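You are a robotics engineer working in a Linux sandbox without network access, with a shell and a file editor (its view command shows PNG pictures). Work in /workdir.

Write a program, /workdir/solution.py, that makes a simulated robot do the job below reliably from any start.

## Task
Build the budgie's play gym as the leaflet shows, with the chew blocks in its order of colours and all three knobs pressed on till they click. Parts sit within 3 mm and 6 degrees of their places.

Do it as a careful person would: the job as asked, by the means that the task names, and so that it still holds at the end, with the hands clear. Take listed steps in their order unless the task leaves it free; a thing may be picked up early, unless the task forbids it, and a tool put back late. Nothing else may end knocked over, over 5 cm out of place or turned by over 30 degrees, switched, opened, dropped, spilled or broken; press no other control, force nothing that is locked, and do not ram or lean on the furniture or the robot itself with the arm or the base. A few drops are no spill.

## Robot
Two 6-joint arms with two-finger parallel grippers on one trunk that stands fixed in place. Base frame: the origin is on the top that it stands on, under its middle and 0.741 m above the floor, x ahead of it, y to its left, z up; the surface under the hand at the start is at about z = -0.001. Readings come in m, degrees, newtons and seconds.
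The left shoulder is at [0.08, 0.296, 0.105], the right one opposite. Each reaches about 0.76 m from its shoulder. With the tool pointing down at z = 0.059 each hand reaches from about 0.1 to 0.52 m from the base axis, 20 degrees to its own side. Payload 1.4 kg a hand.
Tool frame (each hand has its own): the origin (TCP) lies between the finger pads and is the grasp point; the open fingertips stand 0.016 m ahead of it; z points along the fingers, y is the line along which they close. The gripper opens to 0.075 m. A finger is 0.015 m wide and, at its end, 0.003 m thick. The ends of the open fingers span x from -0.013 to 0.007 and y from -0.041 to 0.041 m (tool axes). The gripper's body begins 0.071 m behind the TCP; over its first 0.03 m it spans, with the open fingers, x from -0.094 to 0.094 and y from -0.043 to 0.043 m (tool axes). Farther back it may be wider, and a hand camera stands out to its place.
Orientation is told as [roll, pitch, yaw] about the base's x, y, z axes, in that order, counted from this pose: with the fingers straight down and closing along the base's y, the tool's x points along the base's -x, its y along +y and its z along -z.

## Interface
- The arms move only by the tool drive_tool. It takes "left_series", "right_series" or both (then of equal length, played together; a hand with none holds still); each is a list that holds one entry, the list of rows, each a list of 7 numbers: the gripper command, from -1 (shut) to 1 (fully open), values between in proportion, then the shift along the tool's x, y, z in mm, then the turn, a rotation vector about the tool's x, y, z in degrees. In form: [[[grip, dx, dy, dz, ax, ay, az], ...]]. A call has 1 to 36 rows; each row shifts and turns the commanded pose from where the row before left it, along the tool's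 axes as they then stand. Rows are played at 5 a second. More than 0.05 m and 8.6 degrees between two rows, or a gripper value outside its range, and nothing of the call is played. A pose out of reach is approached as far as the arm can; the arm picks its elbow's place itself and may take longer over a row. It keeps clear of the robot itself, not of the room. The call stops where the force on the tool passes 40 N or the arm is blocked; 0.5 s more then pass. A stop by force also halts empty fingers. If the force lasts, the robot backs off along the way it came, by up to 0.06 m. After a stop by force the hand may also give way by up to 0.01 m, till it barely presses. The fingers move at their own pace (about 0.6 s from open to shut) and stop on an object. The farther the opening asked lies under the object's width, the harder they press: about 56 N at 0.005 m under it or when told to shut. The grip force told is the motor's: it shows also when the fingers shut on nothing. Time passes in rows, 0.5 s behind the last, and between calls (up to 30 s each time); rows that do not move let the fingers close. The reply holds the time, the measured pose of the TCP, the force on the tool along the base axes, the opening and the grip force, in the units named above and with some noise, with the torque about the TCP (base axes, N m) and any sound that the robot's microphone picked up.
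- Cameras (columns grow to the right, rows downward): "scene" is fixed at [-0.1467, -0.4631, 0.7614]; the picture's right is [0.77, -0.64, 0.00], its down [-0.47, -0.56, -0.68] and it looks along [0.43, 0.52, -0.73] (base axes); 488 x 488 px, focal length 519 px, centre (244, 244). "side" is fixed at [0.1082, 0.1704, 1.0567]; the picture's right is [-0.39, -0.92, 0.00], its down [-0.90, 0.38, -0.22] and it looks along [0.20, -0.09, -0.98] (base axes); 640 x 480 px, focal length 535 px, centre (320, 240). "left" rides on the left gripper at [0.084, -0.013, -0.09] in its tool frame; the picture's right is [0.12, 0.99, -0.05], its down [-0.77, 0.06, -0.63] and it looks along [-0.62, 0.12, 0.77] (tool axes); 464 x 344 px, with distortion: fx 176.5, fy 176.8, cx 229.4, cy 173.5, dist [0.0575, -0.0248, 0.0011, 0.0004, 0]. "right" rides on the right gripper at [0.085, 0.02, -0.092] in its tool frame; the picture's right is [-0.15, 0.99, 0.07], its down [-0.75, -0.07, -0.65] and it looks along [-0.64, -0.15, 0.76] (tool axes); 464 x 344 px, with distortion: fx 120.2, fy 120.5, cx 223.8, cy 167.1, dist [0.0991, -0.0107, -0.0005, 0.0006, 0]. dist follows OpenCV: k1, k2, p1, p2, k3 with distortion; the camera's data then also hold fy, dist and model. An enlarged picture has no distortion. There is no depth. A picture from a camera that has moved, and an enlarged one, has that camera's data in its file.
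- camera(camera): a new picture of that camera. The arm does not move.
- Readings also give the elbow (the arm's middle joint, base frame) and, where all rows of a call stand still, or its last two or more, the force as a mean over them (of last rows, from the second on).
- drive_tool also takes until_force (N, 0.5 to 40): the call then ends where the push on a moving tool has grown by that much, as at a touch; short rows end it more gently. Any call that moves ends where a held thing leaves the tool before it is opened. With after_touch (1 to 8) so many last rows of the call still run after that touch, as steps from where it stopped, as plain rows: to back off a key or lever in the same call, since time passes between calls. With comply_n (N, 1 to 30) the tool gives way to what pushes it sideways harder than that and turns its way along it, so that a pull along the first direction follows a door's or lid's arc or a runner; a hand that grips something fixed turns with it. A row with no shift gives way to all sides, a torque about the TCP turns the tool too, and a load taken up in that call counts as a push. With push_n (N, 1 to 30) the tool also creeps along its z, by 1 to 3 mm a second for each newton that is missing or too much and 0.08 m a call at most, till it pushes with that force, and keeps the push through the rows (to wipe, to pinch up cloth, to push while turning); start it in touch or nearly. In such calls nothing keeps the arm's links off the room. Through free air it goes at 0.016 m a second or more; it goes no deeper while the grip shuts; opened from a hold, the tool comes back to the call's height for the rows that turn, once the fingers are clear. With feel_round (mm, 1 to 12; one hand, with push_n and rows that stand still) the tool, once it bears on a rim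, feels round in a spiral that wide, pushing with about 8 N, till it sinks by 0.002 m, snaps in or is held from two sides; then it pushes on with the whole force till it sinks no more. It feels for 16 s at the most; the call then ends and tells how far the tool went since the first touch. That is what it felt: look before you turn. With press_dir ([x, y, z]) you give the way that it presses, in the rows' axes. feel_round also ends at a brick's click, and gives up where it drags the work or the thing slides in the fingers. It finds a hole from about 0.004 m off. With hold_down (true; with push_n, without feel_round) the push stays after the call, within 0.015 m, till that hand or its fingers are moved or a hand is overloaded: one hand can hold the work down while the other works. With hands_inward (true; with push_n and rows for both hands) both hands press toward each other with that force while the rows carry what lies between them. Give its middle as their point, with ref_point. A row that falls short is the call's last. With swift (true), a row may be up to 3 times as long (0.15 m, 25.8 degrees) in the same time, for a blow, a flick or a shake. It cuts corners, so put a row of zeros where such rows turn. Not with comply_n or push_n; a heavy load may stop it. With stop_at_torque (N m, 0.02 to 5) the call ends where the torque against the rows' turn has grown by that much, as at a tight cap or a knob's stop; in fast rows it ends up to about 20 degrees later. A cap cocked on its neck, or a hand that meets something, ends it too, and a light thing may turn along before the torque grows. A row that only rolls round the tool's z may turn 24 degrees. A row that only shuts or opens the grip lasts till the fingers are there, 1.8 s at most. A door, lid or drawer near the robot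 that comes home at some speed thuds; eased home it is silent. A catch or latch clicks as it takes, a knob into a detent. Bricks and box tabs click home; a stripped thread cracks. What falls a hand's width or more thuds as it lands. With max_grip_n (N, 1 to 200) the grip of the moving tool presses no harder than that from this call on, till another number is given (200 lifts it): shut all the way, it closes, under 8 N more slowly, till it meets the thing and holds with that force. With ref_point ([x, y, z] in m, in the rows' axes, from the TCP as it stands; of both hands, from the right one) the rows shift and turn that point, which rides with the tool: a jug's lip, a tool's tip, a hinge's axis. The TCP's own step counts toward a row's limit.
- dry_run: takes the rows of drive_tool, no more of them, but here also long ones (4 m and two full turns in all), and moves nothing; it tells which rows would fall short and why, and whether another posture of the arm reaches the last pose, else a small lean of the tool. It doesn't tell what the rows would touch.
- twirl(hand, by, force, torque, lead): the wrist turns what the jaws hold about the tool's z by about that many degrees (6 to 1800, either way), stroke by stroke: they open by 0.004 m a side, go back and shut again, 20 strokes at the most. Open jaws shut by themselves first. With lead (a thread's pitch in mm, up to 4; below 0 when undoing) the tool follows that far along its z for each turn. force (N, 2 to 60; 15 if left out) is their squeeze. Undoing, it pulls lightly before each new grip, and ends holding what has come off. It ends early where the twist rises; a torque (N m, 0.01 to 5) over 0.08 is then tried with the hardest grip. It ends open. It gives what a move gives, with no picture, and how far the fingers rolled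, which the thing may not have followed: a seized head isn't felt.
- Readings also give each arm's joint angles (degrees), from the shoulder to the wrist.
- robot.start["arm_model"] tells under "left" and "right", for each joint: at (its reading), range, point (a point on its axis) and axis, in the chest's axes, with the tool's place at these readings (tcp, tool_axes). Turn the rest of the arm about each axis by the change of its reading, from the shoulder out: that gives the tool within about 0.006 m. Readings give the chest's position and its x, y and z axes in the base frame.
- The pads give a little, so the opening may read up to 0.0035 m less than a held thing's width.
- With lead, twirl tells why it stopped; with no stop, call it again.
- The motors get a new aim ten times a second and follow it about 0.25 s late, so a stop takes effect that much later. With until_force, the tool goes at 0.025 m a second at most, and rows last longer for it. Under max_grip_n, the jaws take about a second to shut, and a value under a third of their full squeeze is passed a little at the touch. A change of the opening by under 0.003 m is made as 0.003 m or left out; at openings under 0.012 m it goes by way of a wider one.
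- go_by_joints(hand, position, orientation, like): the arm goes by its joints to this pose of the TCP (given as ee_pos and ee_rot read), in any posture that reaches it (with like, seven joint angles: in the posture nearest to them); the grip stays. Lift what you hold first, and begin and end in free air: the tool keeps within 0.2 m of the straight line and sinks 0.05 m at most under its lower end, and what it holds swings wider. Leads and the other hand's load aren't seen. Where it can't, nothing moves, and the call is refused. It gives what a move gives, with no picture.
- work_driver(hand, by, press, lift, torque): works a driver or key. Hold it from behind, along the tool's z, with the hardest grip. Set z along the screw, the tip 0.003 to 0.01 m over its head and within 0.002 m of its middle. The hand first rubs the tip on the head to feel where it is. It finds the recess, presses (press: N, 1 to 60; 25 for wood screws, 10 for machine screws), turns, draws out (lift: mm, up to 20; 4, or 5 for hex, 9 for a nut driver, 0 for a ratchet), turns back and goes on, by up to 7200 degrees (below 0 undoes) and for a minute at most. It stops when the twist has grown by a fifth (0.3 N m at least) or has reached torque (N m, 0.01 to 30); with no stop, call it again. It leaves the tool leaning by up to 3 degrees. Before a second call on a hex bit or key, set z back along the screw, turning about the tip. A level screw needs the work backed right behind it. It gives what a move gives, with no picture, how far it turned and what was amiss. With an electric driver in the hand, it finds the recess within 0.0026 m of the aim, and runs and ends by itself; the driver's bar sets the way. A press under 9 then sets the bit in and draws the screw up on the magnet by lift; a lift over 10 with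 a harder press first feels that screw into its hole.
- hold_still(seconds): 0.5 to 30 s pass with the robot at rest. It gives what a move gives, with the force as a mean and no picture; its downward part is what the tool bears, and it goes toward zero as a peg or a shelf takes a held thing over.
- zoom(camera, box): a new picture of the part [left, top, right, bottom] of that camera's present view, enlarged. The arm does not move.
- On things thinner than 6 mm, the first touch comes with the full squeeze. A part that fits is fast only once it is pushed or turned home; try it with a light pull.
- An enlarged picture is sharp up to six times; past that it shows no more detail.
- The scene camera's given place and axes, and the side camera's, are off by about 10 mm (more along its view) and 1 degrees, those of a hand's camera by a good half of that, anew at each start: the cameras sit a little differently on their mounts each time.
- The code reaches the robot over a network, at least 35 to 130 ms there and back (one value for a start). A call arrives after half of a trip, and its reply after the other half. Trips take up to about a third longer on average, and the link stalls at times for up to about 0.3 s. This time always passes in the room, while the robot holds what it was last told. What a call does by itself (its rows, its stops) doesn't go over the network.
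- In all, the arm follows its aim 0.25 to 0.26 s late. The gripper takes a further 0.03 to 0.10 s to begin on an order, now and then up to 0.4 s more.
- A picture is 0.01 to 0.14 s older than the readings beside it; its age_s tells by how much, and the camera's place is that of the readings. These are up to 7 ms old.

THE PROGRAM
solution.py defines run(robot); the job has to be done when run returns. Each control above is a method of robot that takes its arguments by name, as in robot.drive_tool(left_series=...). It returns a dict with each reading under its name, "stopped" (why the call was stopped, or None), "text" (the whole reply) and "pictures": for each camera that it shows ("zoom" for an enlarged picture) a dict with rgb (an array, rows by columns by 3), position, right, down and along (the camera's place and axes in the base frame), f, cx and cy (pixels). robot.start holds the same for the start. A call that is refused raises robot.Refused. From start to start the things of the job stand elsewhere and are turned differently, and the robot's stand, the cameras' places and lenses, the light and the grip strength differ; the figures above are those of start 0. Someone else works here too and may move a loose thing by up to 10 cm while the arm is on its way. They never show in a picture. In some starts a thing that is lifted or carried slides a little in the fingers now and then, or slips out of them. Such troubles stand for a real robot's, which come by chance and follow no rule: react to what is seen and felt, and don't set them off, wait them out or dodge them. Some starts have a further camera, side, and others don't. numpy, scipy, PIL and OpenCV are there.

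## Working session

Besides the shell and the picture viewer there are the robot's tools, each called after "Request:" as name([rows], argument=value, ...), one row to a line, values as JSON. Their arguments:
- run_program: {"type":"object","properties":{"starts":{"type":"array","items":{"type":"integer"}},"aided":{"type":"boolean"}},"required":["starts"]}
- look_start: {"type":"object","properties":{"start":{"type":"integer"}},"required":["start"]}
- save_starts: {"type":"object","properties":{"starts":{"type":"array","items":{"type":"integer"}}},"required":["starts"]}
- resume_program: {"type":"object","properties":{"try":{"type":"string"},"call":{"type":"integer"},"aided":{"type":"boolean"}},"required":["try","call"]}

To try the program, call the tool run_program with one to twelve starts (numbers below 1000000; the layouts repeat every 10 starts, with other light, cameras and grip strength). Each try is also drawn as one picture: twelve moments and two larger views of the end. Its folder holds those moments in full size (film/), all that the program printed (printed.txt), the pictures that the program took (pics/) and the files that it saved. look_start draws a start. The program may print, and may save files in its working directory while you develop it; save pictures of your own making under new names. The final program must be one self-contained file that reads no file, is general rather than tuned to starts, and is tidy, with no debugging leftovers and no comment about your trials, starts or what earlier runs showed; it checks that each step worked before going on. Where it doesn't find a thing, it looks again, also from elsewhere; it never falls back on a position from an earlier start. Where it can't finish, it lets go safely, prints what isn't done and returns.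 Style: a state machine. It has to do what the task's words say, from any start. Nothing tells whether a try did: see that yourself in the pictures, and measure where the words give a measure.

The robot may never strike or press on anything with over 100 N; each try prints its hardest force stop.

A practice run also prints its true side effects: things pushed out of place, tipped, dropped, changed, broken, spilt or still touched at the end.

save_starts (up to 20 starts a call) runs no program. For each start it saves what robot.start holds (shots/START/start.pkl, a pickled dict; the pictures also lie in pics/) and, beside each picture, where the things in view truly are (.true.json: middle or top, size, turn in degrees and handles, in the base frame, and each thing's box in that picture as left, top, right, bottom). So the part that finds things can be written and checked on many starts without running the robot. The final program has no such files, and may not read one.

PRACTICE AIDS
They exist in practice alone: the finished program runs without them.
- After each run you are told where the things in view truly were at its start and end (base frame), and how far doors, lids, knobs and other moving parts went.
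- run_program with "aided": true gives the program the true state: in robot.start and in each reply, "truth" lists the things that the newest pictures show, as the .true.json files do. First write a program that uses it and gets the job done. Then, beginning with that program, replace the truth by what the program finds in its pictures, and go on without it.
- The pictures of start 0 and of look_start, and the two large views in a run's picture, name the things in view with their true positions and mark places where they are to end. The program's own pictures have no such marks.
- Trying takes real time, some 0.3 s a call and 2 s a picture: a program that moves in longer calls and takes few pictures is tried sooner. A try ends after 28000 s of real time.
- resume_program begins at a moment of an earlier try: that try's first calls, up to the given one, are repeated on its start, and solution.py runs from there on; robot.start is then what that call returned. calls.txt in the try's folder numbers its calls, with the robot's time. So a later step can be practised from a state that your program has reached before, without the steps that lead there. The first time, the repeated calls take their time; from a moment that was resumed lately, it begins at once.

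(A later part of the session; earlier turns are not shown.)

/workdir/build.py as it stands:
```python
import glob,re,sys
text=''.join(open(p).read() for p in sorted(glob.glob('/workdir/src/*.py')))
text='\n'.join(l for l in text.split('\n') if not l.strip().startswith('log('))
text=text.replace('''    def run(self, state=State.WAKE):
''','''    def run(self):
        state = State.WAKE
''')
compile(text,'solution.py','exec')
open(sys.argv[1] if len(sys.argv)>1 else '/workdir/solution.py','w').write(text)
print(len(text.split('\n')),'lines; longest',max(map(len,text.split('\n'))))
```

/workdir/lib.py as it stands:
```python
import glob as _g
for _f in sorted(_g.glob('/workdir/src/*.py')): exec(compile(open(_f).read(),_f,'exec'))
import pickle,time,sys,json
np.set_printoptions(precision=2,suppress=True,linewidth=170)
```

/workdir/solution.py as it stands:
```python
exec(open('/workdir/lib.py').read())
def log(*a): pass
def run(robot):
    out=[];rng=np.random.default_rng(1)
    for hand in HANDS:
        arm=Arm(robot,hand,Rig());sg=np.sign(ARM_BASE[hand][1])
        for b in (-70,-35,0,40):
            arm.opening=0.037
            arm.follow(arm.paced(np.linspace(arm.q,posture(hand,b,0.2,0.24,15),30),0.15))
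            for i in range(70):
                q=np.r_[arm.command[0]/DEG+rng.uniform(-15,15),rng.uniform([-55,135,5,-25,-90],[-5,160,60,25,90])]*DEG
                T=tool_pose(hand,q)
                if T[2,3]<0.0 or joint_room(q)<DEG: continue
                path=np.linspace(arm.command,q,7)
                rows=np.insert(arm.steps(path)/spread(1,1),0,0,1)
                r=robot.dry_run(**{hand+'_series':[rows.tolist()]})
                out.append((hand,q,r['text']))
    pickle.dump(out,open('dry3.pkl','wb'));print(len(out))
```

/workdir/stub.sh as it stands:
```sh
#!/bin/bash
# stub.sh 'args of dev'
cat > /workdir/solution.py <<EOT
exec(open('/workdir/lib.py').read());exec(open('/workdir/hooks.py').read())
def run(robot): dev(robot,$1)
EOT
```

```bash
cd /workdir && cat src/z_job.py && cat judge.py lg.sh seg.sh m.sh
```

```text
# ---------------------------------------------------------------- the state machine

PATIENCE = 8  # setbacks in a row before the job is given up
MOST_STEPS = 300


class State(Enum):
    WAKE = auto()
    CALIBRATE = auto()
    READ = auto()
    SURVEY = auto()
    CHOOSE = auto()
    SHOVE = auto()
    PICK = auto()
    SET_DOWN = auto()
    FIT = auto()
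    INSPECT = auto()
    SET_TRUE = auto()
    RECOVER = auto()
    GIVE_UP = auto()
    DONE = auto()


class Job:
    """Each state is a method that does its step, checks it and returns the next state."""

    def __init__(self, robot):
        self.robot, self.rig = robot, Rig()
        self.arms = {hand: Arm(robot, hand, self.rig) for hand in HANDS}
        self.world = World(self.rig, self.arms)
        self.eyes, self.planner = Eyes(robot, self.world), Planner(self.world)
        self.gauge = Gauge(self.eyes)
        self.fitter = Fitter(self.gauge, self.planner)
        self.places, self.plan, self.last_seen = [], None, None
        self.setbacks, self.interrupted, self.trued = [], None, []

    @property
    def place(self):
        """The next place to fill."""
        return next((place for place in self.places if not place.part), None)

    def run(self, state=State.WAKE):
        for _ in range(MOST_STEPS):
            if state is State.DONE:
                return
            log('STATE',state.name,CHECKPOINT(self,state))
            try:
                state = getattr(self, state.name.lower())()
            except (Setback, self.robot.Refused) as setback:
                print(f"{state.name}: {setback}")
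                log('SETBACK',setback)
                self.setbacks.append(setback)
                if isinstance(setback, Lost) and setback.thing in self.world.parts:
                    self.forget(setback.thing)
                self.interrupted = self.interrupted if state is State.RECOVER else state
                state = State.RECOVER if len(self.setbacks) <= PATIENCE else State.GIVE_UP
        self.give_up()

    def spares(self):
        """The parts at hand that suit the next place."""
        return [part for part in self.world.standing() if self.place.takes(part) and part.base is not self.world.board]

    def require(self, things, near=None):
        if not self.eyes.find(things, near):
            raise Setback("not found: " + ", ".join(thing.name for thing in things if thing.T is None))

    def forget(self, thing):
        """Notes that a thing has to be looked for, and so has all that was fitted onto it."""
        if thing.T is not None:
            self.last_seen = thing.middle
            thing.missed_at.append(thing.middle)
        thing.base, thing.seat = None, None
        self.world.put(thing, None)
        for place in self.places:
            if place.part and (place.part is thing or not all(below.part for below in place.supports)):
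                place.part.T, place.part.base, place.part.seat, place.part = None, None, None, None

    def take_stock(self, base):
        """Forgets the board or the rack if it has gone, or else those things on it that have.
        Returns the parts that weren't seen but must be there, since others rest on them."""
        unseen, proven = self.gauge.missing(base), []
        for place in reversed(self.places):
            if place.part and (place.part not in unseen or place.part in proven):
                proven += [below.part for below in place.supports]
        for thing in [base] if base in unseen else [thing for thing in unseen if thing not in proven]:
            log('GONE',thing.name)
            self.forget(thing)
        return [thing for thing in unseen if thing in proven]

    def park(self):
        for arm in self.arms.values():
            self.world.park(arm)

    def wake(self):
        """Draws the hands back and finds how their cameras sit."""
        for arm in self.arms.values():
            bearing = arm.q[0] / DEG * np.sign(ARM_BASE[arm.hand][1])
            drawn_back = posture(arm.hand, bearing, 0.2, max(arm.T[2, 3], 0.17), 8)
            arm.follow(arm.paced(np.linspace(arm.q, drawn_back, 30), 0.15))
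        for arm in self.arms.values():
            for bearing in (20, -20, 55):
                self.world.travel(arm, posture(arm.hand, bearing, 0.17, 0.13, -12))
                if self.eyes.calibrate_mount(arm):
                    break
            self.world.park(arm)
        return State.CALIBRATE

    def calibrate(self):
        """Finds the board, the rack and the leaflet, and learns the arms' errors from how they see the board."""
        world, eyes = self.world, self.eyes
        for count in (6, 6):
            self.require([world.board])
            for arm in self.arms.values():
                for camera in eyes.fixed:
                    eyes.sight_board(camera)
                eyes.calibrate_arm(arm, count)
                eyes.choose_rest(arm)
                world.park(arm)
            world.rescale()
            self.require([world.rack, world.leaflet], 0.5 * X)
        return State.READ

    def read(self):
        colours = self.eyes.read_order()
        print("The blocks go on in this order:", ", ".join(colours))
        self.places = leaflet_places(colours)
        return State.SURVEY

    def survey(self):
        """Finds whatever is not found yet. A part that was lost may have dropped into its place, or back into the rack."""
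        self.park()
        self.require([self.world.board, self.world.rack], self.last_seen)
        if self.plan and self.plan.part.T is None and self.place and self.place.takes(self.plan.part):
            if norm((self.last_seen - goal_of(self.world, self.place)[:3, 3])[:2]) < 0.08:
                self.fitter.confirm(self.plan.part, self.place)
        for part in self.world.parts:
            if part.T is None and part.stall:
                self.gauge.on_seat(part, self.world.rack, part.stall)
        self.eyes.find(self.world.parts if self.plan else self.world.things, self.last_seen, thorough=self.plan is not None)
        if self.plan and self.plan.arm.held:
            return State.FIT if self.plan.stopover is None and self.place.takes(self.plan.part) else State.SET_DOWN
        if self.place and not self.spares():
            raise Setback(f"no {self.place.name} is to be found")
        return State.CHOOSE

    def choose(self):
        """Picks the part, the arm and the grip for the next place."""
        if self.place is None:
            return State.INSPECT
        if not self.spares():
            return State.SURVEY
        plans = [self.planner.plan(part, self.planner.berth_in(self.place, part), 0.7 * len(self.setbacks)) for part in self.spares()]
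        self.plan = min(plans, key=lambda plan: plan.cost)
        log('PLACE',self.place.name,self.plan.arm.hand,'%.1f'%self.plan.cost,'stopover' if self.plan.stopover is not None else '')
        fumbling = self.interrupted is State.PICK and len(self.setbacks) in (3, 6)
        if not self.plan.part.base and (fumbling or not np.isfinite(self.plan.cost)):
            return State.SHOVE
        if not np.isfinite(self.plan.cost):
            raise Lost(self.plan.part.base)
        return State.PICK

    def shove(self):
        self.interrupted = None
        self.fitter.shove(self.plan.part)
        self.last_seen, self.plan.part.T = self.plan.part.middle, None
        return State.SURVEY

    def pick(self):
        self.fitter.pick(self.plan)
        return State.FIT if self.plan.stopover is None else State.SET_DOWN

    def set_down(self):
        self.fitter.set_down(self.plan.arm, self.plan.stopover)
        return State.CHOOSE

    def fit(self):
        self.last_seen = goal_of(self.world, self.place)[:3, 3]
        (self.fitter.hang if self.place.name == "swing" else self.fitter.insert)(self.plan.arm, self.place)
        self.setbacks.clear()
        return State.CHOOSE

    def inspect(self):
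        """Looks the finished gym over and takes the hands away."""
        unseen = self.take_stock(self.world.board)
        if self.place:
            raise Setback(f"the {self.place.name} is no longer in its place")
        if untrue := [place.part for place in self.places if place.part.needs_truing and self.trued.count(place.part) < 3]:
            self.trued.append(untrue[0])
            return State.SET_TRUE
        self.park()
        askew = [place.name for place in self.places if place.part in unseen or not place.part.in_place]
        log('FINAL',*['%s %.1f/%.0f'%(p.name[-4:],norm(p.part.deviation[:3])*1e3,norm(p.part.deviation[3:])/DEG) for p in self.places])
        print(f"Built, but not seen to sit true: {', '.join(askew)}" if askew else "The play gym is built.")
        return State.DONE

    def set_true(self):
        (self.fitter.centre if self.trued[-1].name == "swing" else self.fitter.square)(self.trued[-1])
        return State.INSPECT

    def recover(self):
        """Frees the hands and works out what has to be found again."""
        setback = self.setbacks[-1]
        for arm in self.arms.values():
            self.fitter.back_off(arm)
        if not self.places:
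            return self.interrupted
        if isinstance(setback, Lost) and setback.thing.T is not None:
            self.take_stock(setback.thing)
        all_found = all(thing.T is not None for thing in (self.world.board, self.world.rack))
        return State.SET_DOWN if all_found and self.plan and self.plan.arm.held and len(self.setbacks) % 2 == 0 else State.SURVEY

    def give_up(self):
        """Lays down what the hands hold, takes them away and tells what is left."""
        fitter = self.fitter
        for arm in self.arms.values():
            with suppress(Setback, self.robot.Refused):
                fitter.back_off(arm)
            for get_rid_of_part in (fitter.set_down, fitter.set_down, fitter.lower, fitter.let_go):
                with suppress(Setback, self.robot.Refused):
                    if arm.held:
                        get_rid_of_part(arm)
            with suppress(Setback, self.robot.Refused):
                self.world.park(arm)
        left = [place.name for place in self.places or leaflet_places(BLOCK_COLOURS) if not place.part]
        print("Not done:", ", ".join(left) or "the last check")
        return State.DONE


def run(robot):
    Job(robot).run()
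import sys,glob,pickle,numpy as np,re
for d in sorted(glob.glob('runs/%s_*'%sys.argv[1])):
    L=open(d+'/log.txt').read().split('\n')
    print(d[5:],L[-2][:12],'|',[l[12:].strip() for l in L if 'FINAL' in l])
    for l in L:
        if re.search('SETBACK|GONE|HALT|SOUND (?!snap)',l): print('    ',re.sub(' +',' ',l[:4]+l[11:200]))
#!/bin/bash
# lg.sh run [from to] : compact log
sed -n "${2:-1},${3:-\$}p" runs/$1*/log.txt | cut -c13- | sed 's/  */ /g;s/\[ /[/g;s/ \]/]/g;s/^ //;s/ group / /;s/ [a-z][a-z]0\b//g' | awk '/^fit|^STATE|^settled|^width/{printf "%s; ",$0;next}{print}'
#!/bin/bash
# seg.sh run_start pattern before after [nth]
n=$(grep -n "$2" runs/$1/log.txt | sed -n "${5:-1}p" | cut -d: -f1); a=$((n-$3)); [ $a -lt 1 ] && a=1; ./lg.sh $1 $a $((n+$4))
#!/bin/bash
# m.sh run cols scale ids...
r=$1;c=$2;s=$3;shift 3;f=""
for i in "$@"; do f="$f $(ls runs/$r/fits/$(printf %04d $i)_*.jpg)"; done
python3 -c "
import sys;from mont import mont
mont(sys.argv[1:],'v/a.png',$c,$s,False)" $f
```

```bash
cd /workdir && ./stub.sh "" && cat solution.py && python3 build.py /tmp/s.py && rm -rf old/src_036 && cp -r src old/src_036
```

```text
exec(open('/workdir/lib.py').read());exec(open('/workdir/hooks.py').read())
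def run(robot): dev(robot,)
2509 lines; longest 152
```

Request:
run_program(starts=[170,171,172,173,174,175,176,177,178,179], aided=true)

```text
start 170: the program ran to its end; ended at 1020 s after 947 calls; force stops 0; side effects: none; picture: runs/037_start170/film.png
truly, at the start (base frame, m): play gym board middle [0.304, 0.16, 0.015], turned -174.0 degrees; swing post middle [0.485, 0.461, 0.103], turned -79.0 degrees; swing post middle [0.47, 0.34, 0.103], turned 99.0 degrees; top beam middle [0.214, 0.35, 0.006], turned 170.0 degrees; yellow swing middle [0.394, -0.272, 0.009], turned -78.0 degrees; ladder side middle [0.422, 0.407, 0.054], turned 83.0 degrees; ladder side middle [0.371, 0.413, 0.054], turned 83.0 degrees; ladder rung middle [0.162, 0.004, 0.006], turned -96.0 degrees; ladder rung middle [0.256, -0.044, 0.006], turned -99.0 degrees; ladder rung middle [0.204, -0.138, 0.006], turned -90.0 degrees; chew post middle [0.477, 0.4, 0.065], turned -113.0 degrees; orange chew block middle [0.447, -0.07, 0.009], turned -83.0 degrees; blue chew block middle [0.345, -0.116, 0.009], turned -23.0 degrees; green chew block middle [0.183, -0.315, 0.009], turned 71.0 degrees; pink chew block middle [0.502, -0.142, 0.009], turned -118.0 degrees; treat cup middle [0.398, -0.167, 0.017], turned -155.0 degrees
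truly, at the end (base frame, m): play gym board middle [0.304, 0.16, 0.015], turned -174.0 degrees; swing post middle [0.285, 0.098, 0.107], turned -140.0 degrees; swing post middle [0.427, 0.114, 0.107], turned 82.0 degrees; top beam middle [0.356, 0.105, 0.189], turned -174.0 degrees; yellow swing middle [0.356, 0.106, 0.147], turned -174.0 degrees; ladder side middle [0.352, 0.231, 0.061], turned -174.0 degrees; ladder side middle [0.359, 0.17, 0.061], turned -174.0 degrees; ladder rung middle [0.319, 0.196, 0.097], turned -174.0 degrees; ladder rung middle [0.392, 0.205, 0.048], turned -174.0 degrees; ladder rung middle [0.355, 0.201, 0.072], turned -174.0 degrees; chew post middle [0.208, 0.103, 0.069], turned -159.0 degrees; orange chew block middle [0.208, 0.104, 0.053], turned 6.0 degrees; blue chew block middle [0.208, 0.103, 0.072], turned 6.0 degrees; green chew block middle [0.208, 0.103, 0.09], turned -174.0 degrees; pink chew block middle [0.208, 0.103, 0.109], turned -84.0 degrees; treat cup middle [0.206, 0.193, 0.035], turned -110.0 degrees
The blocks go on in this order: orange, blue, green, pink
PICK: a pose was out of reach
PICK: a pose was out of reach
The play gym is built.

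start 171: the program ran to its end; ended at 932 s after 851 calls; force stops 0; side effects: none; picture: runs/037_start171/film.png
truly, at the start (base frame, m): play gym board middle [0.39, -0.235, 0.013], turned -69.0 degrees; swing post middle [0.438, 0.143, 0.095], turned 66.0 degrees; swing post middle [0.468, 0.034, 0.095], turned -122.0 degrees; top beam middle [0.144, -0.107, 0.004], turned -23.0 degrees; yellow swing middle [0.548, -0.481, 0.008], turned -52.0 degrees; ladder side middle [0.403, 0.075, 0.05], turned 105.0 degrees; ladder side middle [0.358, 0.062, 0.05], turned 105.0 degrees; ladder rung middle [0.252, -0.38, 0.005], turned -85.0 degrees; ladder rung middle [0.341, -0.453, 0.005], turned -58.0 degrees; ladder rung middle [0.414, -0.547, 0.005], turned -37.0 degrees; chew post middle [0.453, 0.088, 0.059], turned 86.0 degrees; orange chew block middle [0.546, -0.305, 0.007], turned -128.0 degrees; blue chew block middle [0.208, -0.582, 0.007], turned -78.0 degrees; green chew block middle [0.535, -0.372, 0.007], turned -72.0 degrees; pink chew block middle [0.189, -0.334, 0.007], turned 160.0 degrees; treat cup middle [0.406, -0.709, 0.015], turned -165.0 degrees
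truly, at the end (base frame, m): play gym board middle [0.39, -0.236, 0.013], turned -69.0 degrees; swing post middle [0.449, -0.238, 0.098], turned 27.0 degrees; swing post middle [0.401, -0.115, 0.098], turned -130.0 degrees; top beam middle [0.425, -0.177, 0.173], turned -69.0 degrees; yellow swing middle [0.426, -0.178, 0.135], turned -69.0 degrees; ladder side middle [0.315, -0.21, 0.055], turned -69.0 degrees; ladder side middle [0.368, -0.189, 0.055], turned -69.0 degrees; ladder rung middle [0.342, -0.2, 0.066], turned -69.0 degrees; ladder rung middle [0.328, -0.168, 0.043], turned -69.0 degrees; ladder rung middle [0.353, -0.231, 0.088], turned -69.0 degrees; chew post middle [0.463, -0.308, 0.063], turned 78.0 degrees; orange chew block middle [0.463, -0.308, 0.049], turned -159.0 degrees; blue chew block middle [0.463, -0.307, 0.065], turned 21.0 degrees; green chew block middle [0.463, -0.307, 0.082], turned -69.0 degrees; pink chew block middle [0.463, -0.308, 0.099], turned -158.0 degrees; treat cup middle [0.383, -0.331, 0.032], turned -124.0 degrees
The blocks go on in this order: orange, blue, green, pink
The play gym is built.

start 172: the program ran to its end; ended at 1008 s after 904 calls; force stops 0; side effects: none; picture: runs/037_start172/film.png
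truly, at the start (base frame, m): play gym board middle [0.247, 0.053, 0.013], turned -121.0 degrees; swing post middle [0.487, 0.243, 0.096], turned 108.0 degrees; swing post middle [0.501, 0.298, 0.096], turned 71.0 degrees; top beam middle [0.236, 0.301, 0.005], turned 133.0 degrees; yellow swing middle [0.403, -0.354, 0.008], turned -99.0 degrees; ladder side middle [0.451, 0.311, 0.05], turned 76.0 degrees; ladder side middle [0.405, 0.323, 0.05], turned 76.0 degrees; ladder rung middle [0.188, -0.157, 0.006], turned -80.0 degrees; ladder rung middle [0.304, -0.188, 0.006], turned -97.0 degrees; ladder rung middle [0.251, -0.254, 0.006], turned -78.0 degrees; chew post middle [0.516, 0.353, 0.06], turned 151.0 degrees; blue chew block middle [0.447, -0.146, 0.008], turned -107.0 degrees; orange chew block middle [0.43, -0.061, 0.008], turned 71.0 degrees; green chew block middle [0.346, -0.106, 0.008], turned 110.0 degrees; pink chew block middle [0.05, -0.109, 0.008], turned -100.0 degrees; treat cup middle [0.318, -0.311, 0.015], turned -110.0 degrees
truly, at the end (base frame, m): play gym board middle [0.247, 0.053, 0.013], turned -121.0 degrees; swing post middle [0.351, 0.117, 0.099], turned 91.0 degrees; swing post middle [0.282, 0.004, 0.099], turned 25.0 degrees; top beam middle [0.316, 0.061, 0.175], turned -122.0 degrees; yellow swing middle [0.317, 0.061, 0.136], turned -122.0 degrees; ladder side middle [0.223, 0.129, 0.056], turned -121.0 degrees; ladder side middle [0.271, 0.099, 0.056], turned -122.0 degrees; ladder rung middle [0.247, 0.114, 0.067], turned -121.0 degrees; ladder rung middle [0.265, 0.142, 0.044], turned -121.0 degrees; ladder rung middle [0.229, 0.084, 0.089], turned 59.0 degrees; chew post middle [0.234, -0.05, 0.064], turned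 113.0 degrees; blue chew block middle [0.235, -0.049, 0.049], turned -121.0 degrees; orange chew block middle [0.235, -0.049, 0.066], turned 59.0 degrees; green chew block middle [0.234, -0.05, 0.083], turned 148.0 degrees; pink chew block middle [0.234, -0.049, 0.1], turned 148.0 degrees; treat cup middle [0.167, 0.0, 0.032], turned -36.0 degrees
The blocks go on in this order: blue, orange, green, pink
The play gym is built.

start 173: the program ran to its end; ended at 1108 s after 994 calls; force stops 0; side effects: none; picture: runs/037_start173/film.png
truly, at the start (base frame, m): play gym board middle [0.349, 0.093, 0.007], turned -106.0 degrees; swing post middle [0.55, 0.273, 0.099], turned -58.0 degrees; swing post middle [0.567, 0.334, 0.099], turned 131.0 degrees; top beam middle [0.329, 0.441, -0.003], turned 154.0 degrees; yellow swing middle [0.379, -0.319, 0.001], turned -123.0 degrees; ladder side middle [0.511, 0.35, 0.048], turned 75.0 degrees; ladder side middle [0.46, 0.364, 0.048], turned 75.0 degrees; ladder rung middle [0.161, 0.037, -0.002], turned -90.0 degrees; ladder rung middle [0.293, -0.122, -0.002], turned -106.0 degrees; ladder rung middle [0.287, -0.186, -0.002], turned -93.0 degrees; chew post middle [0.584, 0.396, 0.059], turned 7.0 degrees; blue chew block middle [0.181, 0.112, 0.0], turned 104.0 degrees; orange chew block middle [0.24, -0.318, 0.0], turned 58.0 degrees; green chew block middle [0.299, -0.253, 0.0], turned -96.0 degrees; pink chew block middle [0.49, 0.062, 0.0], turned -105.0 degrees; treat cup middle [0.514, 0.152, 0.009], turned 24.0 degrees
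truly, at the end (base frame, m): play gym board middle [0.349, 0.093, 0.007], turned -106.0 degrees; swing post middle [0.442, 0.193, 0.103], turned -72.0 degrees; swing post middle [0.401, 0.05, 0.103], turned 100.0 degrees; top beam middle [0.422, 0.121, 0.188], turned 74.0 degrees; yellow swing middle [0.422, 0.123, 0.144], turned -106.0 degrees; ladder side middle [0.3, 0.168, 0.054], turned -106.0 degrees; ladder side middle [0.361, 0.15, 0.054], turned -106.0 degrees; ladder rung middle [0.33, 0.159, 0.067], turned -106.0 degrees; ladder rung middle [0.342, 0.195, 0.041], turned -106.0 degrees; ladder rung middle [0.321, 0.122, 0.092], turned -106.0 degrees; chew post middle [0.365, -0.022, 0.063], turned -24.0 degrees; blue chew block middle [0.364, -0.022, 0.047], turned 162.0 degrees; orange chew block middle [0.364, -0.022, 0.066], turned 72.0 degrees; green chew block middle [0.365, -0.021, 0.085], turned -17.0 degrees; pink chew block middle [0.365, -0.022, 0.104], turned -107.0 degrees; treat cup middle [0.278, 0.013, 0.028], turned 11.0 degrees
The blocks go on in this order: blue, orange, green, pink
FIT: the block is not seen to sit in the fingers as it did
The play gym is built.

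start 174: the program ran to its end; ended at 1129 s after 1086 calls; force stops 0; side effects: none; picture: runs/037_start174/film.png
truly, at the start (base frame, m): play gym board middle [0.36, 0.182, 0.009], turned -116.0 degrees; swing post middle [0.59, 0.502, 0.096], turned 13.0 degrees; swing post middle [0.564, 0.448, 0.096], turned 25.0 degrees; top beam middle [0.519, 0.202, 0.0], turned 85.0 degrees; yellow swing middle [0.359, -0.195, 0.003], turned -76.0 degrees; ladder side middle [0.514, 0.472, 0.048], turned 64.0 degrees; ladder side middle [0.469, 0.493, 0.048], turned 64.0 degrees; ladder rung middle [0.282, -0.005, 0.0], turned -97.0 degrees; ladder rung middle [0.256, -0.042, 0.0], turned -117.0 degrees; ladder rung middle [0.24, -0.089, 0.0], turned -95.0 degrees; chew post middle [0.538, 0.394, 0.058], turned 115.0 degrees; blue chew block middle [0.443, -0.081, 0.003], turned -137.0 degrees; orange chew block middle [0.345, -0.081, 0.003], turned 157.0 degrees; green chew block middle [0.464, 0.083, 0.003], turned 153.0 degrees; pink chew block middle [0.501, -0.151, 0.003], turned 70.0 degrees; treat cup middle [0.134, 0.158, 0.011], turned -12.0 degrees
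truly, at the end (base frame, m): play gym board middle [0.36, 0.182, 0.009], turned -116.0 degrees; swing post middle [0.401, 0.134, 0.1], turned -2.0 degrees; swing post middle [0.463, 0.26, 0.1], turned -49.0 degrees; top beam middle [0.432, 0.196, 0.18], turned 64.0 degrees; yellow swing middle [0.43, 0.193, 0.139], turned -116.0 degrees; ladder side middle [0.327, 0.258, 0.054], turned -116.0 degrees; ladder side middle [0.381, 0.233, 0.054], turned -116.0 degrees; ladder rung middle [0.338, 0.213, 0.089], turned -116.0 degrees; ladder rung middle [0.369, 0.278, 0.041], turned -116.0 degrees; ladder rung middle [0.354, 0.245, 0.065], turned -116.0 degrees; chew post middle [0.357, 0.072, 0.062], turned 57.0 degrees; blue chew block middle [0.356, 0.071, 0.047], turned -116.0 degrees; orange chew block middle [0.357, 0.072, 0.065], turned 155.0 degrees; green chew block middle [0.357, 0.072, 0.083], turned 150.0 degrees; pink chew block middle [0.357, 0.072, 0.101], turned 151.0 degrees; treat cup middle [0.281, 0.117, 0.029], turned -44.0 degrees
The blocks go on in this order: blue, orange, green, pink
The play gym is built.

start 175: the program ran to its end; ended at 1111 s after 985 calls; force stops 0; side effects: none; picture: runs/037_start175/film.png
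truly, at the start (base frame, m): play gym board middle [0.224, 0.109, 0.004], turned 168.0 degrees; swing post middle [0.544, 0.472, 0.087], turned -89.0 degrees; swing post middle [0.531, 0.36, 0.087], turned -73.0 degrees; top beam middle [0.23, 0.423, -0.004], turned 159.0 degrees; yellow swing middle [0.441, -0.232, 0.0], turned -97.0 degrees; ladder side middle [0.486, 0.422, 0.041], turned 83.0 degrees; ladder side middle [0.439, 0.427, 0.041], turned 83.0 degrees; ladder rung middle [0.268, -0.032, -0.003], turned -110.0 degrees; ladder rung middle [0.216, -0.082, -0.003], turned -81.0 degrees; ladder rung middle [0.209, -0.188, -0.003], turned -124.0 degrees; chew post middle [0.538, 0.416, 0.051], turned -11.0 degrees; orange chew block middle [0.562, -0.127, -0.001], turned -85.0 degrees; blue chew block middle [0.309, -0.155, -0.001], turned -163.0 degrees; green chew block middle [0.384, -0.139, -0.001], turned 82.0 degrees; pink chew block middle [0.49, -0.114, -0.001], turned 156.0 degrees; treat cup middle [0.121, -0.044, 0.006], turned -56.0 degrees
truly, at the end (base frame, m): play gym board middle [0.224, 0.109, 0.004], turned 168.0 degrees; swing post middle [0.19, 0.06, 0.091], turned -169.0 degrees; swing post middle [0.32, 0.033, 0.091], turned -124.0 degrees; top beam middle [0.256, 0.047, 0.166], turned 168.0 degrees; yellow swing middle [0.254, 0.046, 0.127], turned 168.0 degrees; ladder side middle [0.287, 0.158, 0.047], turned 169.0 degrees; ladder side middle [0.276, 0.102, 0.047], turned 168.0 degrees; ladder rung middle [0.248, 0.137, 0.081], turned -12.0 degrees; ladder rung middle [0.315, 0.123, 0.035], turned -12.0 degrees; ladder rung middle [0.282, 0.13, 0.058], turned -12.0 degrees; chew post middle [0.123, 0.086, 0.055], turned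 -43.0 degrees; orange chew block middle [0.123, 0.086, 0.04], turned 81.0 degrees; blue chew block middle [0.124, 0.086, 0.057], turned -100.0 degrees; green chew block middle [0.123, 0.085, 0.074], turned 168.0 degrees; pink chew block middle [0.124, 0.086, 0.091], turned 168.0 degrees; treat cup middle [0.147, 0.166, 0.023], turned 2.0 degrees
The blocks go on in this order: orange, blue, green, pink
PICK: the swing is not where it was
The play gym is built.

start 176: the program ran to its end; ended at 1542 s after 1494 calls; force stops 0; side effects: none; picture: runs/037_start176/film.png
truly, at the start (base frame, m): play gym board middle [0.334, -0.186, 0.009], turned -96.0 degrees; swing post middle [0.447, 0.118, 0.099], turned 134.0 degrees; swing post middle [0.435, -0.005, 0.099], turned -57.0 degrees; top beam middle [0.1, -0.066, 0.0], turned 111.0 degrees; yellow swing middle [0.462, -0.593, 0.004], turned -132.0 degrees; ladder side middle [0.385, 0.062, 0.049], turned 84.0 degrees; ladder side middle [0.334, 0.067, 0.049], turned 84.0 degrees; ladder rung middle [0.257, -0.405, 0.001], turned -88.0 degrees; ladder rung middle [0.34, -0.456, 0.001], turned -84.0 degrees; ladder rung middle [0.355, -0.489, 0.001], turned -77.0 degrees; chew post middle [0.441, 0.057, 0.06], turned 123.0 degrees; orange chew block middle [0.647, -0.497, 0.003], turned -158.0 degrees; blue chew block middle [0.463, -0.139, 0.003], turned 100.0 degrees; green chew block middle [0.182, -0.217, 0.003], turned 171.0 degrees; pink chew block middle [0.434, -0.428, 0.003], turned -130.0 degrees; treat cup middle [0.246, -0.522, 0.011], turned 18.0 degrees
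truly, at the end (base frame, m): play gym board middle [0.336, -0.186, 0.009], turned -96.0 degrees; swing post middle [0.392, -0.217, 0.103], turned 90.0 degrees; swing post middle [0.407, -0.074, 0.103], turned -58.0 degrees; top beam middle [0.399, -0.146, 0.185], turned 84.0 degrees; yellow swing middle [0.401, -0.144, 0.143], turned -96.0 degrees; ladder side middle [0.276, -0.123, 0.056], turned -96.0 degrees; ladder side middle [0.337, -0.13, 0.056], turned -96.0 degrees; ladder rung middle [0.309, -0.09, 0.043], turned -96.0 degrees; ladder rung middle [0.302, -0.163, 0.092], turned -96.0 degrees; ladder rung middle [0.306, -0.127, 0.067], turned -96.0 degrees; chew post middle [0.371, -0.293, 0.064], turned 118.0 degrees; orange chew block middle [0.371, -0.293, 0.048], turned 172.0 degrees; blue chew block middle [0.372, -0.293, 0.067], turned -6.0 degrees; green chew block middle [0.371, -0.293, 0.085], turned 84.0 degrees; pink chew block middle [0.372, -0.293, 0.104], turned 174.0 degrees; treat cup middle [0.283, -0.276, 0.03], turned 50.0 degrees
The blocks go on in this order: orange, blue, green, pink
FIT: the block would not go in
FIT: the block would not go in
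FIT: the block would not go in
The play gym is built.

start 177: the program ran to its end; ended at 1041 s after 925 calls; force stops 0; side effects: none; picture: runs/037_start177/film.png
truly, at the start (base frame, m): play gym board middle [0.344, 0.089, 0.013], turned -103.0 degrees; swing post middle [0.519, 0.313, 0.099], turned -146.0 degrees; swing post middle [0.493, 0.259, 0.099], turned 129.0 degrees; top beam middle [0.203, 0.303, 0.004], turned -84.0 degrees; yellow swing middle [0.388, -0.318, 0.008], turned -64.0 degrees; ladder side middle [0.47, 0.337, 0.052], turned 64.0 degrees; ladder side middle [0.426, 0.359, 0.052], turned 64.0 degrees; ladder rung middle [0.309, -0.102, 0.005], turned -126.0 degrees; ladder rung middle [0.25, -0.14, 0.005], turned -92.0 degrees; ladder rung middle [0.264, -0.192, 0.005], turned -99.0 degrees; chew post middle [0.545, 0.367, 0.062], turned 59.0 degrees; orange chew block middle [0.395, -0.175, 0.007], turned -122.0 degrees; blue chew block middle [0.023, -0.086, 0.007], turned 116.0 degrees; green chew block middle [0.25, -0.244, 0.007], turned 44.0 degrees; pink chew block middle [0.166, 0.01, 0.007], turned 124.0 degrees; treat cup middle [0.146, -0.148, 0.015], turned 8.0 degrees
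truly, at the end (base frame, m): play gym board middle [0.344, 0.089, 0.013], turned -103.0 degrees; swing post middle [0.395, 0.053, 0.103], turned 166.0 degrees; swing post middle [0.425, 0.188, 0.103], turned 128.0 degrees; top beam middle [0.41, 0.12, 0.183], turned 77.0 degrees; yellow swing middle [0.411, 0.121, 0.142], turned -103.0 degrees; ladder side middle [0.294, 0.156, 0.058], turned -103.0 degrees; ladder side middle [0.352, 0.144, 0.058], turned -103.0 degrees; ladder rung middle [0.331, 0.185, 0.045], turned -103.0 degrees; ladder rung middle [0.323, 0.15, 0.069], turned -103.0 degrees; ladder rung middle [0.317, 0.115, 0.093], turned -103.0 degrees; chew post middle [0.366, -0.017, 0.066], turned 43.0 degrees; orange chew block middle [0.366, -0.017, 0.051], turned -102.0 degrees; blue chew block middle [0.366, -0.018, 0.069], turned 168.0 degrees; green chew block middle [0.366, -0.017, 0.087], turned 167.0 degrees; pink chew block middle [0.366, -0.018, 0.104], turned 168.0 degrees; treat cup middle [0.283, 0.01, 0.033], turned 24.0 degrees
The blocks go on in this order: orange, blue, green, pink
PICK: the block is not where it was
The play gym is built.

start 178: the program ran to its end; ended at 1090 s after 1048 calls; force stops 0; side effects: none; picture: runs/037_start178/film.png
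truly, at the start (base frame, m): play gym board middle [0.376, 0.131, 0.014], turned -109.0 degrees; swing post middle [0.477, 0.358, 0.098], turned -45.0 degrees; swing post middle [0.453, 0.305, 0.098], turned 82.0 degrees; top beam middle [0.202, 0.283, 0.005], turned -129.0 degrees; yellow swing middle [0.43, -0.293, 0.009], turned -119.0 degrees; ladder side middle [0.429, 0.38, 0.052], turned 65.0 degrees; ladder side middle [0.385, 0.4, 0.052], turned 65.0 degrees; ladder rung middle [0.21, -0.039, 0.006], turned -87.0 degrees; ladder rung middle [0.302, -0.099, 0.006], turned -99.0 degrees; ladder rung middle [0.201, -0.177, 0.006], turned -124.0 degrees; chew post middle [0.502, 0.411, 0.062], turned -128.0 degrees; orange chew block middle [0.544, -0.131, 0.008], turned 16.0 degrees; blue chew block middle [0.189, 0.178, 0.008], turned 110.0 degrees; green chew block middle [0.295, -0.202, 0.008], turned -179.0 degrees; pink chew block middle [0.303, -0.3, 0.008], turned -96.0 degrees; treat cup middle [0.091, 0.045, 0.016], turned 130.0 degrees
truly, at the end (base frame, m): play gym board middle [0.376, 0.131, 0.014], turned -109.0 degrees; swing post middle [0.421, 0.089, 0.102], turned -85.0 degrees; swing post middle [0.466, 0.218, 0.102], turned 72.0 degrees; top beam middle [0.443, 0.154, 0.18], turned 71.0 degrees; yellow swing middle [0.444, 0.154, 0.14], turned -109.0 degrees; ladder side middle [0.334, 0.201, 0.058], turned -109.0 degrees; ladder side middle [0.389, 0.182, 0.058], turned -109.0 degrees; ladder rung middle [0.373, 0.225, 0.045], turned -109.0 degrees; ladder rung middle [0.361, 0.192, 0.069], turned -109.0 degrees; ladder rung middle [0.351, 0.159, 0.092], turned -109.0 degrees; chew post middle [0.385, 0.025, 0.065], turned -131.0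 degrees; orange chew block middle [0.385, 0.025, 0.051], turned 70.0 degrees; blue chew block middle [0.386, 0.025, 0.068], turned 70.0 degrees; green chew block middle [0.386, 0.025, 0.086], turned -109.0 degrees; pink chew block middle [0.386, 0.025, 0.103], turned -20.0 degrees; treat cup middle [0.307, 0.06, 0.033], turned -155.0 degrees
The blocks go on in this order: orange, blue, green, pink
FIT: the block would not go in
The play gym is built.

start 179: the program ran to its end; ended at 1210 s after 1062 calls; force stops 0; side effects: none; picture: runs/037_start179/film.png
truly, at the start (base frame, m): play gym board middle [0.247, -0.117, 0.01], turned -173.0 degrees; swing post middle [0.432, 0.19, 0.098], turned -8.0 degrees; swing post middle [0.462, 0.071, 0.098], turned 52.0 degrees; top beam middle [0.129, 0.114, 0.0], turned 179.0 degrees; yellow swing middle [0.464, -0.497, 0.004], turned -130.0 degrees; ladder side middle [0.392, 0.117, 0.049], turned 104.0 degrees; ladder side middle [0.343, 0.104, 0.049], turned 104.0 degrees; ladder rung middle [0.289, -0.27, 0.001], turned -91.0 degrees; ladder rung middle [0.307, -0.375, 0.001], turned -106.0 degrees; ladder rung middle [0.371, -0.437, 0.001], turned -90.0 degrees; chew post middle [0.447, 0.13, 0.06], turned -175.0 degrees; blue chew block middle [0.262, -0.47, 0.004], turned 86.0 degrees; orange chew block middle [0.242, -0.388, 0.004], turned 135.0 degrees; green chew block middle [0.154, -0.582, 0.004], turned 88.0 degrees; pink chew block middle [0.394, -0.605, 0.004], turned -110.0 degrees; treat cup middle [0.139, -0.453, 0.012], turned -79.0 degrees
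truly, at the end (base frame, m): play gym board middle [0.247, -0.117, 0.01], turned -173.0 degrees; swing post middle [0.229, -0.179, 0.102], turned -62.0 degrees; swing post middle [0.371, -0.161, 0.102], turned 28.0 degrees; top beam middle [0.3, -0.17, 0.184], turned -173.0 degrees; yellow swing middle [0.301, -0.17, 0.142], turned -173.0 degrees; ladder side middle [0.295, -0.045, 0.056], turned -173.0 degrees; ladder side middle [0.302, -0.106, 0.056], turned -173.0 degrees; ladder rung middle [0.262, -0.079, 0.092], turned 7.0 degrees; ladder rung middle [0.299, -0.075, 0.067], turned 7.0 degrees; chew post middle [0.151, -0.175, 0.064], turned 92.0 degrees; blue chew block middle [0.151, -0.175, 0.048], turned -171.0 degrees; orange chew block middle [0.151, -0.175, 0.067], turned 97.0 degrees; green chew block middle [0.151, -0.175, 0.085], turned -173.0 degrees; pink chew block middle [0.151, -0.175, 0.103], turned -83.0 degrees; treat cup middle [0.149, -0.084, 0.03], turned -14.0 degrees; red post knob middle [0.371, -0.161, 0.203], turned -63.0 degrees
The blocks go on in this order: blue, orange, green, pink
The play gym is built.
```

```bash
cd /workdir && python3 judge.py 037; for s in 170 171 172 173 174 175 176 177 178 179; do echo $s snaps $(grep -c "SOUND.*snap" runs/037_start$s/log.txt); done
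```

```text
037_start170  947 1019.9  | ['FINAL side 0.3/0 side 0.2/0 rung 0.5/0 rung 0.6/0 rung 0.9/0 post 0.4/0 cup 0.7/0 lock 0.4/1 lock 0.4/0 lock 0.3/1 lock 0.1/1 knob 0.7/1 post 0.3/0 post 0.1/0 beam 1.0/1 knob 0.0/0 knob 0.2/0 wing 1.8/1']
      737 HALT ["left hand out of reach, approached as far as the arm can: row 4 (row 4: the arm would meet the robot's body; short by 0.01 m and 0.0 degrees)"] [ 23.24 -13.94 143.12 43.02 18.81 
      737 SETBACK a pose was out of reach
      743 HALT ["left hand out of reach, approached as far as the arm can: row 12 (row 12: the arm would meet the robot's body; short by 0.003 m and 2.0 degrees)"] [ 40.99 -16.93 141.9 51.86 35.7
      743 SETBACK a pose was out of reach
037_start171  851  932.4  | ['FINAL side 0.4/0 side 0.1/0 rung 0.0/0 rung 0.0/0 rung 0.5/0 post 0.4/0 cup 0.3/0 lock 0.3/0 lock 0.3/0 lock 0.3/1 lock 0.3/1 knob 0.5/1 post 0.0/0 post 0.3/0 beam 0.8/1 knob 0.0/0 knob 0.2/0 wing 1.7/1']
037_start172  904 1008.3  | ['FINAL side 0.3/0 side 0.0/0 rung 0.0/0 rung 0.0/0 rung 1.2/0 post 0.4/0 cup 0.4/0 lock 0.3/1 lock 0.3/0 lock 0.3/0 lock 0.1/1 knob 0.9/1 post 0.5/0 post 0.5/0 beam 2.7/1 knob 0.0/0 knob 0.3/0 wing 1.2/1']
037_start173  994 1107.5  | ['FINAL side 0.0/0 side 0.0/0 rung 0.5/0 rung 1.4/0 rung 0.7/0 post 0.6/0 cup 0.4/0 lock 0.9/2 lock 0.7/2 lock 0.5/1 lock 0.1/1 knob 0.4/0 post 0.6/0 post 0.3/0 beam 1.3/0 knob 0.0/0 knob 0.1/0 wing 1.8/0']
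      433 SETBACK the block is not seen to sit in the fingers as it did
037_start174 1086 1128.6  | ['FINAL side 0.3/0 side 0.0/0 rung 0.0/0 rung 0.0/0 rung 0.7/0 post 0.7/0 cup 0.5/0 lock 0.8/0 lock 0.4/1 lock 0.5/4 lock 0.6/3 knob 1.0/0 post 0.0/0 post 0.4/0 beam 0.6/1 knob 0.0/0 knob 0.0/0 wing 1.2/1']
037_start175  985 1111.1  | ['FINAL side 0.2/0 side 0.0/0 rung 0.0/0 rung 0.1/0 rung 0.9/0 post 0.5/0 cup 0.4/0 lock 0.5/2 lock 0.4/1 lock 0.4/0 lock 0.5/0 knob 0.2/0 post 0.1/0 post 0.4/0 beam 1.5/1 knob 0.2/0 knob 0.3/0 wing 1.5/1']
      887 HALT [] [-47.87 36.73 71.16 58.5 -5.94 -38.87] [-48.29 38.67 72.18 57.72 -4.91 -39.52]
      887 SETBACK the swing is not where it was
037_start176 1494 1542.3  | ['FINAL side 0.3/0 side 0.0/0 rung 0.0/0 rung 0.0/0 rung 0.5/0 post 0.8/0 cup 0.7/0 lock 0.4/2 lock 0.3/0 lock 0.1/0 lock 0.3/1 knob 0.6/1 post 0.0/0 post 0.2/0 beam 1.0/1 knob 0.0/0 knob 0.1/0 wing 1.9/1']
      589 SETBACK the block would not go in
      771 SETBACK the block would not go in
      967 SETBACK the block would not go in
037_start177  925 1040.5  | ['FINAL side 0.1/0 side 0.2/0 rung 1.0/0 rung 1.6/0 rung 0.8/0 post 0.6/0 cup 0.7/0 lock 0.8/1 lock 0.3/0 lock 0.5/0 lock 0.3/1 knob 0.7/0 post 0.0/0 post 0.4/0 beam 0.2/1 knob 0.0/0 knob 0.0/0 wing 0.0/0']
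      505 SETBACK the block is not where it was
037_start178 1048 1090.2  | ['FINAL side 0.2/0 side 0.3/0 rung 0.4/0 rung 2.4/0 rung 0.2/0 post 0.4/0 cup 0.3/0 lock 0.2/1 lock 0.3/1 lock 0.3/0 lock 0.3/1 knob 0.6/0 post 0.2/0 post 0.2/0 beam 0.2/1 knob 0.0/0 knob 0.1/0 wing 1.4/1']
      501 SETBACK the block would not go in
037_start179 1062 1209.5  | ['FINAL side 0.1/0 side 0.1/0 rung 0.7/0 rung 0.6/0 rung 0.7/0 post 0.7/0 cup 0.3/0 lock 0.8/2 lock 0.5/1 lock 0.3/1 lock 0.5/0 knob 0.5/0 post 0.1/0 post 0.2/0 beam 0.0/0 knob 0.0/0 knob 0.0/0 wing 0.8/0']
170 snaps 3
171 snaps 3
172 snaps 3
173 snaps 3
174 snaps 3
175 snaps 3
176 snaps 3
177 snaps 3
178 snaps 3
179 snaps 3
```

View /workdir/runs/037_start179/film.png

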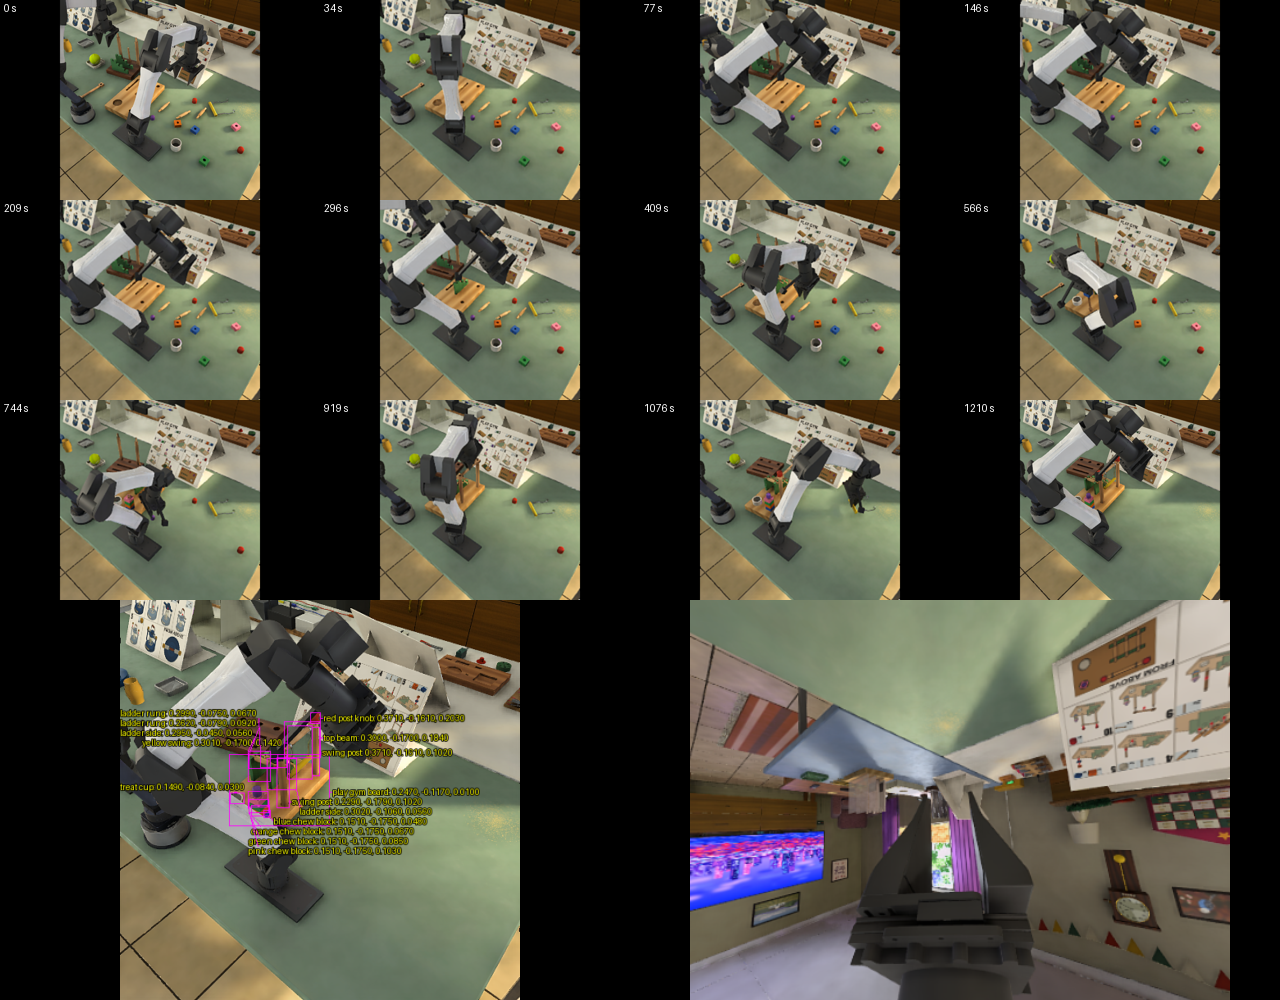

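```bash
cd /workdir && ./seg.sh 037_start176 "SETBACK" 75 6 1 | cut -c1-900
```

```text
seen [0.87 -0.36 2.65 0.05 -1.06 -0.13] T[2. 0. -2.] 5
fit 211 bo92 si82 po84 bl84; seen [1.45 0.03 88.61 0.09 -0.89 0.19] T[3. 0. -2.] 5
miss 0.47
entered [4.98 -0.09 -0.24 -0.05 0.16 0.22]
rocked [7.87 1.99 0.23 0.22 0.12 0.61]
fit 212 bo91 si82 po80 bl85; seen [-1.19 0.41 90.18 0.03 -0.81 0.2] T[2. -0. -1.] 5
miss 1.07
fit 213 bo93 si77 po80 bl86; seen [-1.51 -1.51 89.55 -0.07 -0.93 -0.73] T[2. -0. -2.] 5
miss 1.63
fit 214 bo91 si82 po83 bl84; seen [-1.54 -0.2 89.32 -0.02 -0.78 -0.05] T[2. 0. -1.] 5
miss 0.55
entered [-1.15 -0.37 -9.17 -0.25 1.94 -0.05]
down [2.43 0.28 61.76 -0.16 0.42 0.02]
down [1.25 0.11 38.53 -0.16 0.42 0.02]
down [0.08 -1.11 15.4 -0.07 0.52 -0.2]
down [-0.04 -1.2 2.15 -0. 0.02 -0.06]
pushed [-0.19 -1.2 1.42 -0.09 -0.16 0.07]
fit 215 bo81 si71 po82 cu97 bl85; seen [0.62 -0.5 2.7 -0.02 -0.47 -0.06] T[1. 1. -2.] 6
pushed [0.15 -1.29 0.29 0.08 0.01 0.15]
fit 216 bo82 si71 po83 cu96 bl86; seen [0.93 -0.53 2.73 -0.12 -0.43 0.01] T[0. -0. -2.] 6
pushed [-2.71 -1.97 -5.3 0.02 1.05 0.01]
fit 217 bo77 si70 po86 cu95 bl86; seen [0.86 -0.5 2.49 -0.09 -0.8 0.01] T[1. -0. -2.] 5
fit 218 bo92 si83 po83 bl86; seen [-2.48 2.45 87.88 -0.09 -0.91 0.08] T[1. -0. -2.] 5
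miss 2.26
fit 219 bo93 si85 po84 bl84; seen [-0.93 2.67 88.7 -0.04 -0.75 0.12] T[1. 1. -2.] 5
miss 1.26
fit 220 bo91 si82 po84 bl85; seen [-0.99 1.14 88.83 -0.29 -0.95 -0.35] T[1. -0. -2.] 5
miss 0.60
entered [0.05 2.5 -9.6 -0.27 1.64 -0.07]
down [3.34 2.37 62.77 -0.16 0.31 -0.2]
down [1.45 1.62 38.91 -0.46 0.7 0.16]
down [0.01 0.92 13.66 -0.36 0.8 0.13]
down [-0.22 0.79 1.94 -0.37 0.31 0.21]
pushed [-0.27 0.79 0.9 -0.4 0.11 0.21]
fit 221 bo88 si71 po72 cu97 bl88; seen [0.69 -1.02 2.46 -0.08 -1.07 -0.21] T[1. 0. -1.] 6
pushed [-0.05 0.18 0.45 -0.22 -0.95 0.18]
fit 222 bo85 si70 po73 cu97 bl86; seen [0.51 -0.63 2.8 -0.26 -1.35 -0.24] T[1. 1. -2.] 5
pushed [-3.14 0.49 -5.37 -0.22 -0. 0.24]
fit 223 bo79 si69 po84 cu95 bl87; seen [0.76 -0.59 2.45 -0.48 -1.38 -0.31] T[1. 1. -1.] 5
fit 224 bo93 si86 po83 bl84; seen [-0.36 -0.29 88.73 0.02 -0.8 0.05] T[1. 0. -2.] 5
miss 1.23
fit 225 bo92 si80 po82 bl85; seen [-1.36 -2.06 89.78 -0.14 -0.98 -0.1] T[1. 0. -2.] 5
miss 0.91
fit 226 bo90 si81 po82 bl85; seen [-0.59 -1.13 90.23 0.03 -1.13 0.12] T[2. 0. -1.] 5
miss 0.41
entered [-0.41 -1.84 -9.35 -0.21 1.73 0.02]
down [3.3 -1.21 60.75 -0.15 0.51 0.01]
down [1.84 -1.55 37.39 -0.03 0.39 -0.04]
down [0.47 -1.11 14.23 0.17 0.36 -0.03]
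down [0.43 -0.54 1.83 0.42 -0. -0.16]
pushed [0.02 -0.65 1.33 0.41 -0.01 -0.26]
fit 227 bo85 si68 po77 cu98 bl78; seen [0.97 0.56 2.64 0.62 -0.2 -0.55] T[1. 0. -2.] 6
pushed [0.32 -0.89 0.03 0.73 -0.05 -0.34]
fit 228 bo87 si63 po70 cu97 bl72; seen [1.49 0.2 2.49 0.73 -0.5 -0.57] T[1. 0. -2.] 6
pushed [-2.56 -1.26 -4.85 0.76 0.85 -0.4]
fit 229 bo85 si66 po67 cu98 bl82; seen [1.46 0.19 2.53 0.86 -1.09 -0.63] T[1. 0. -2.] 6
SETBACK the block would not go in
STATE RECOVER ; STATE SURVEY ; STATE FIT ; fit 230 hold bl87; hold True [0.59 0.08 -0.41 0.23 0.22 -0.29]
fit 231 bo97 si70 ru29 po77 bl83; 
```

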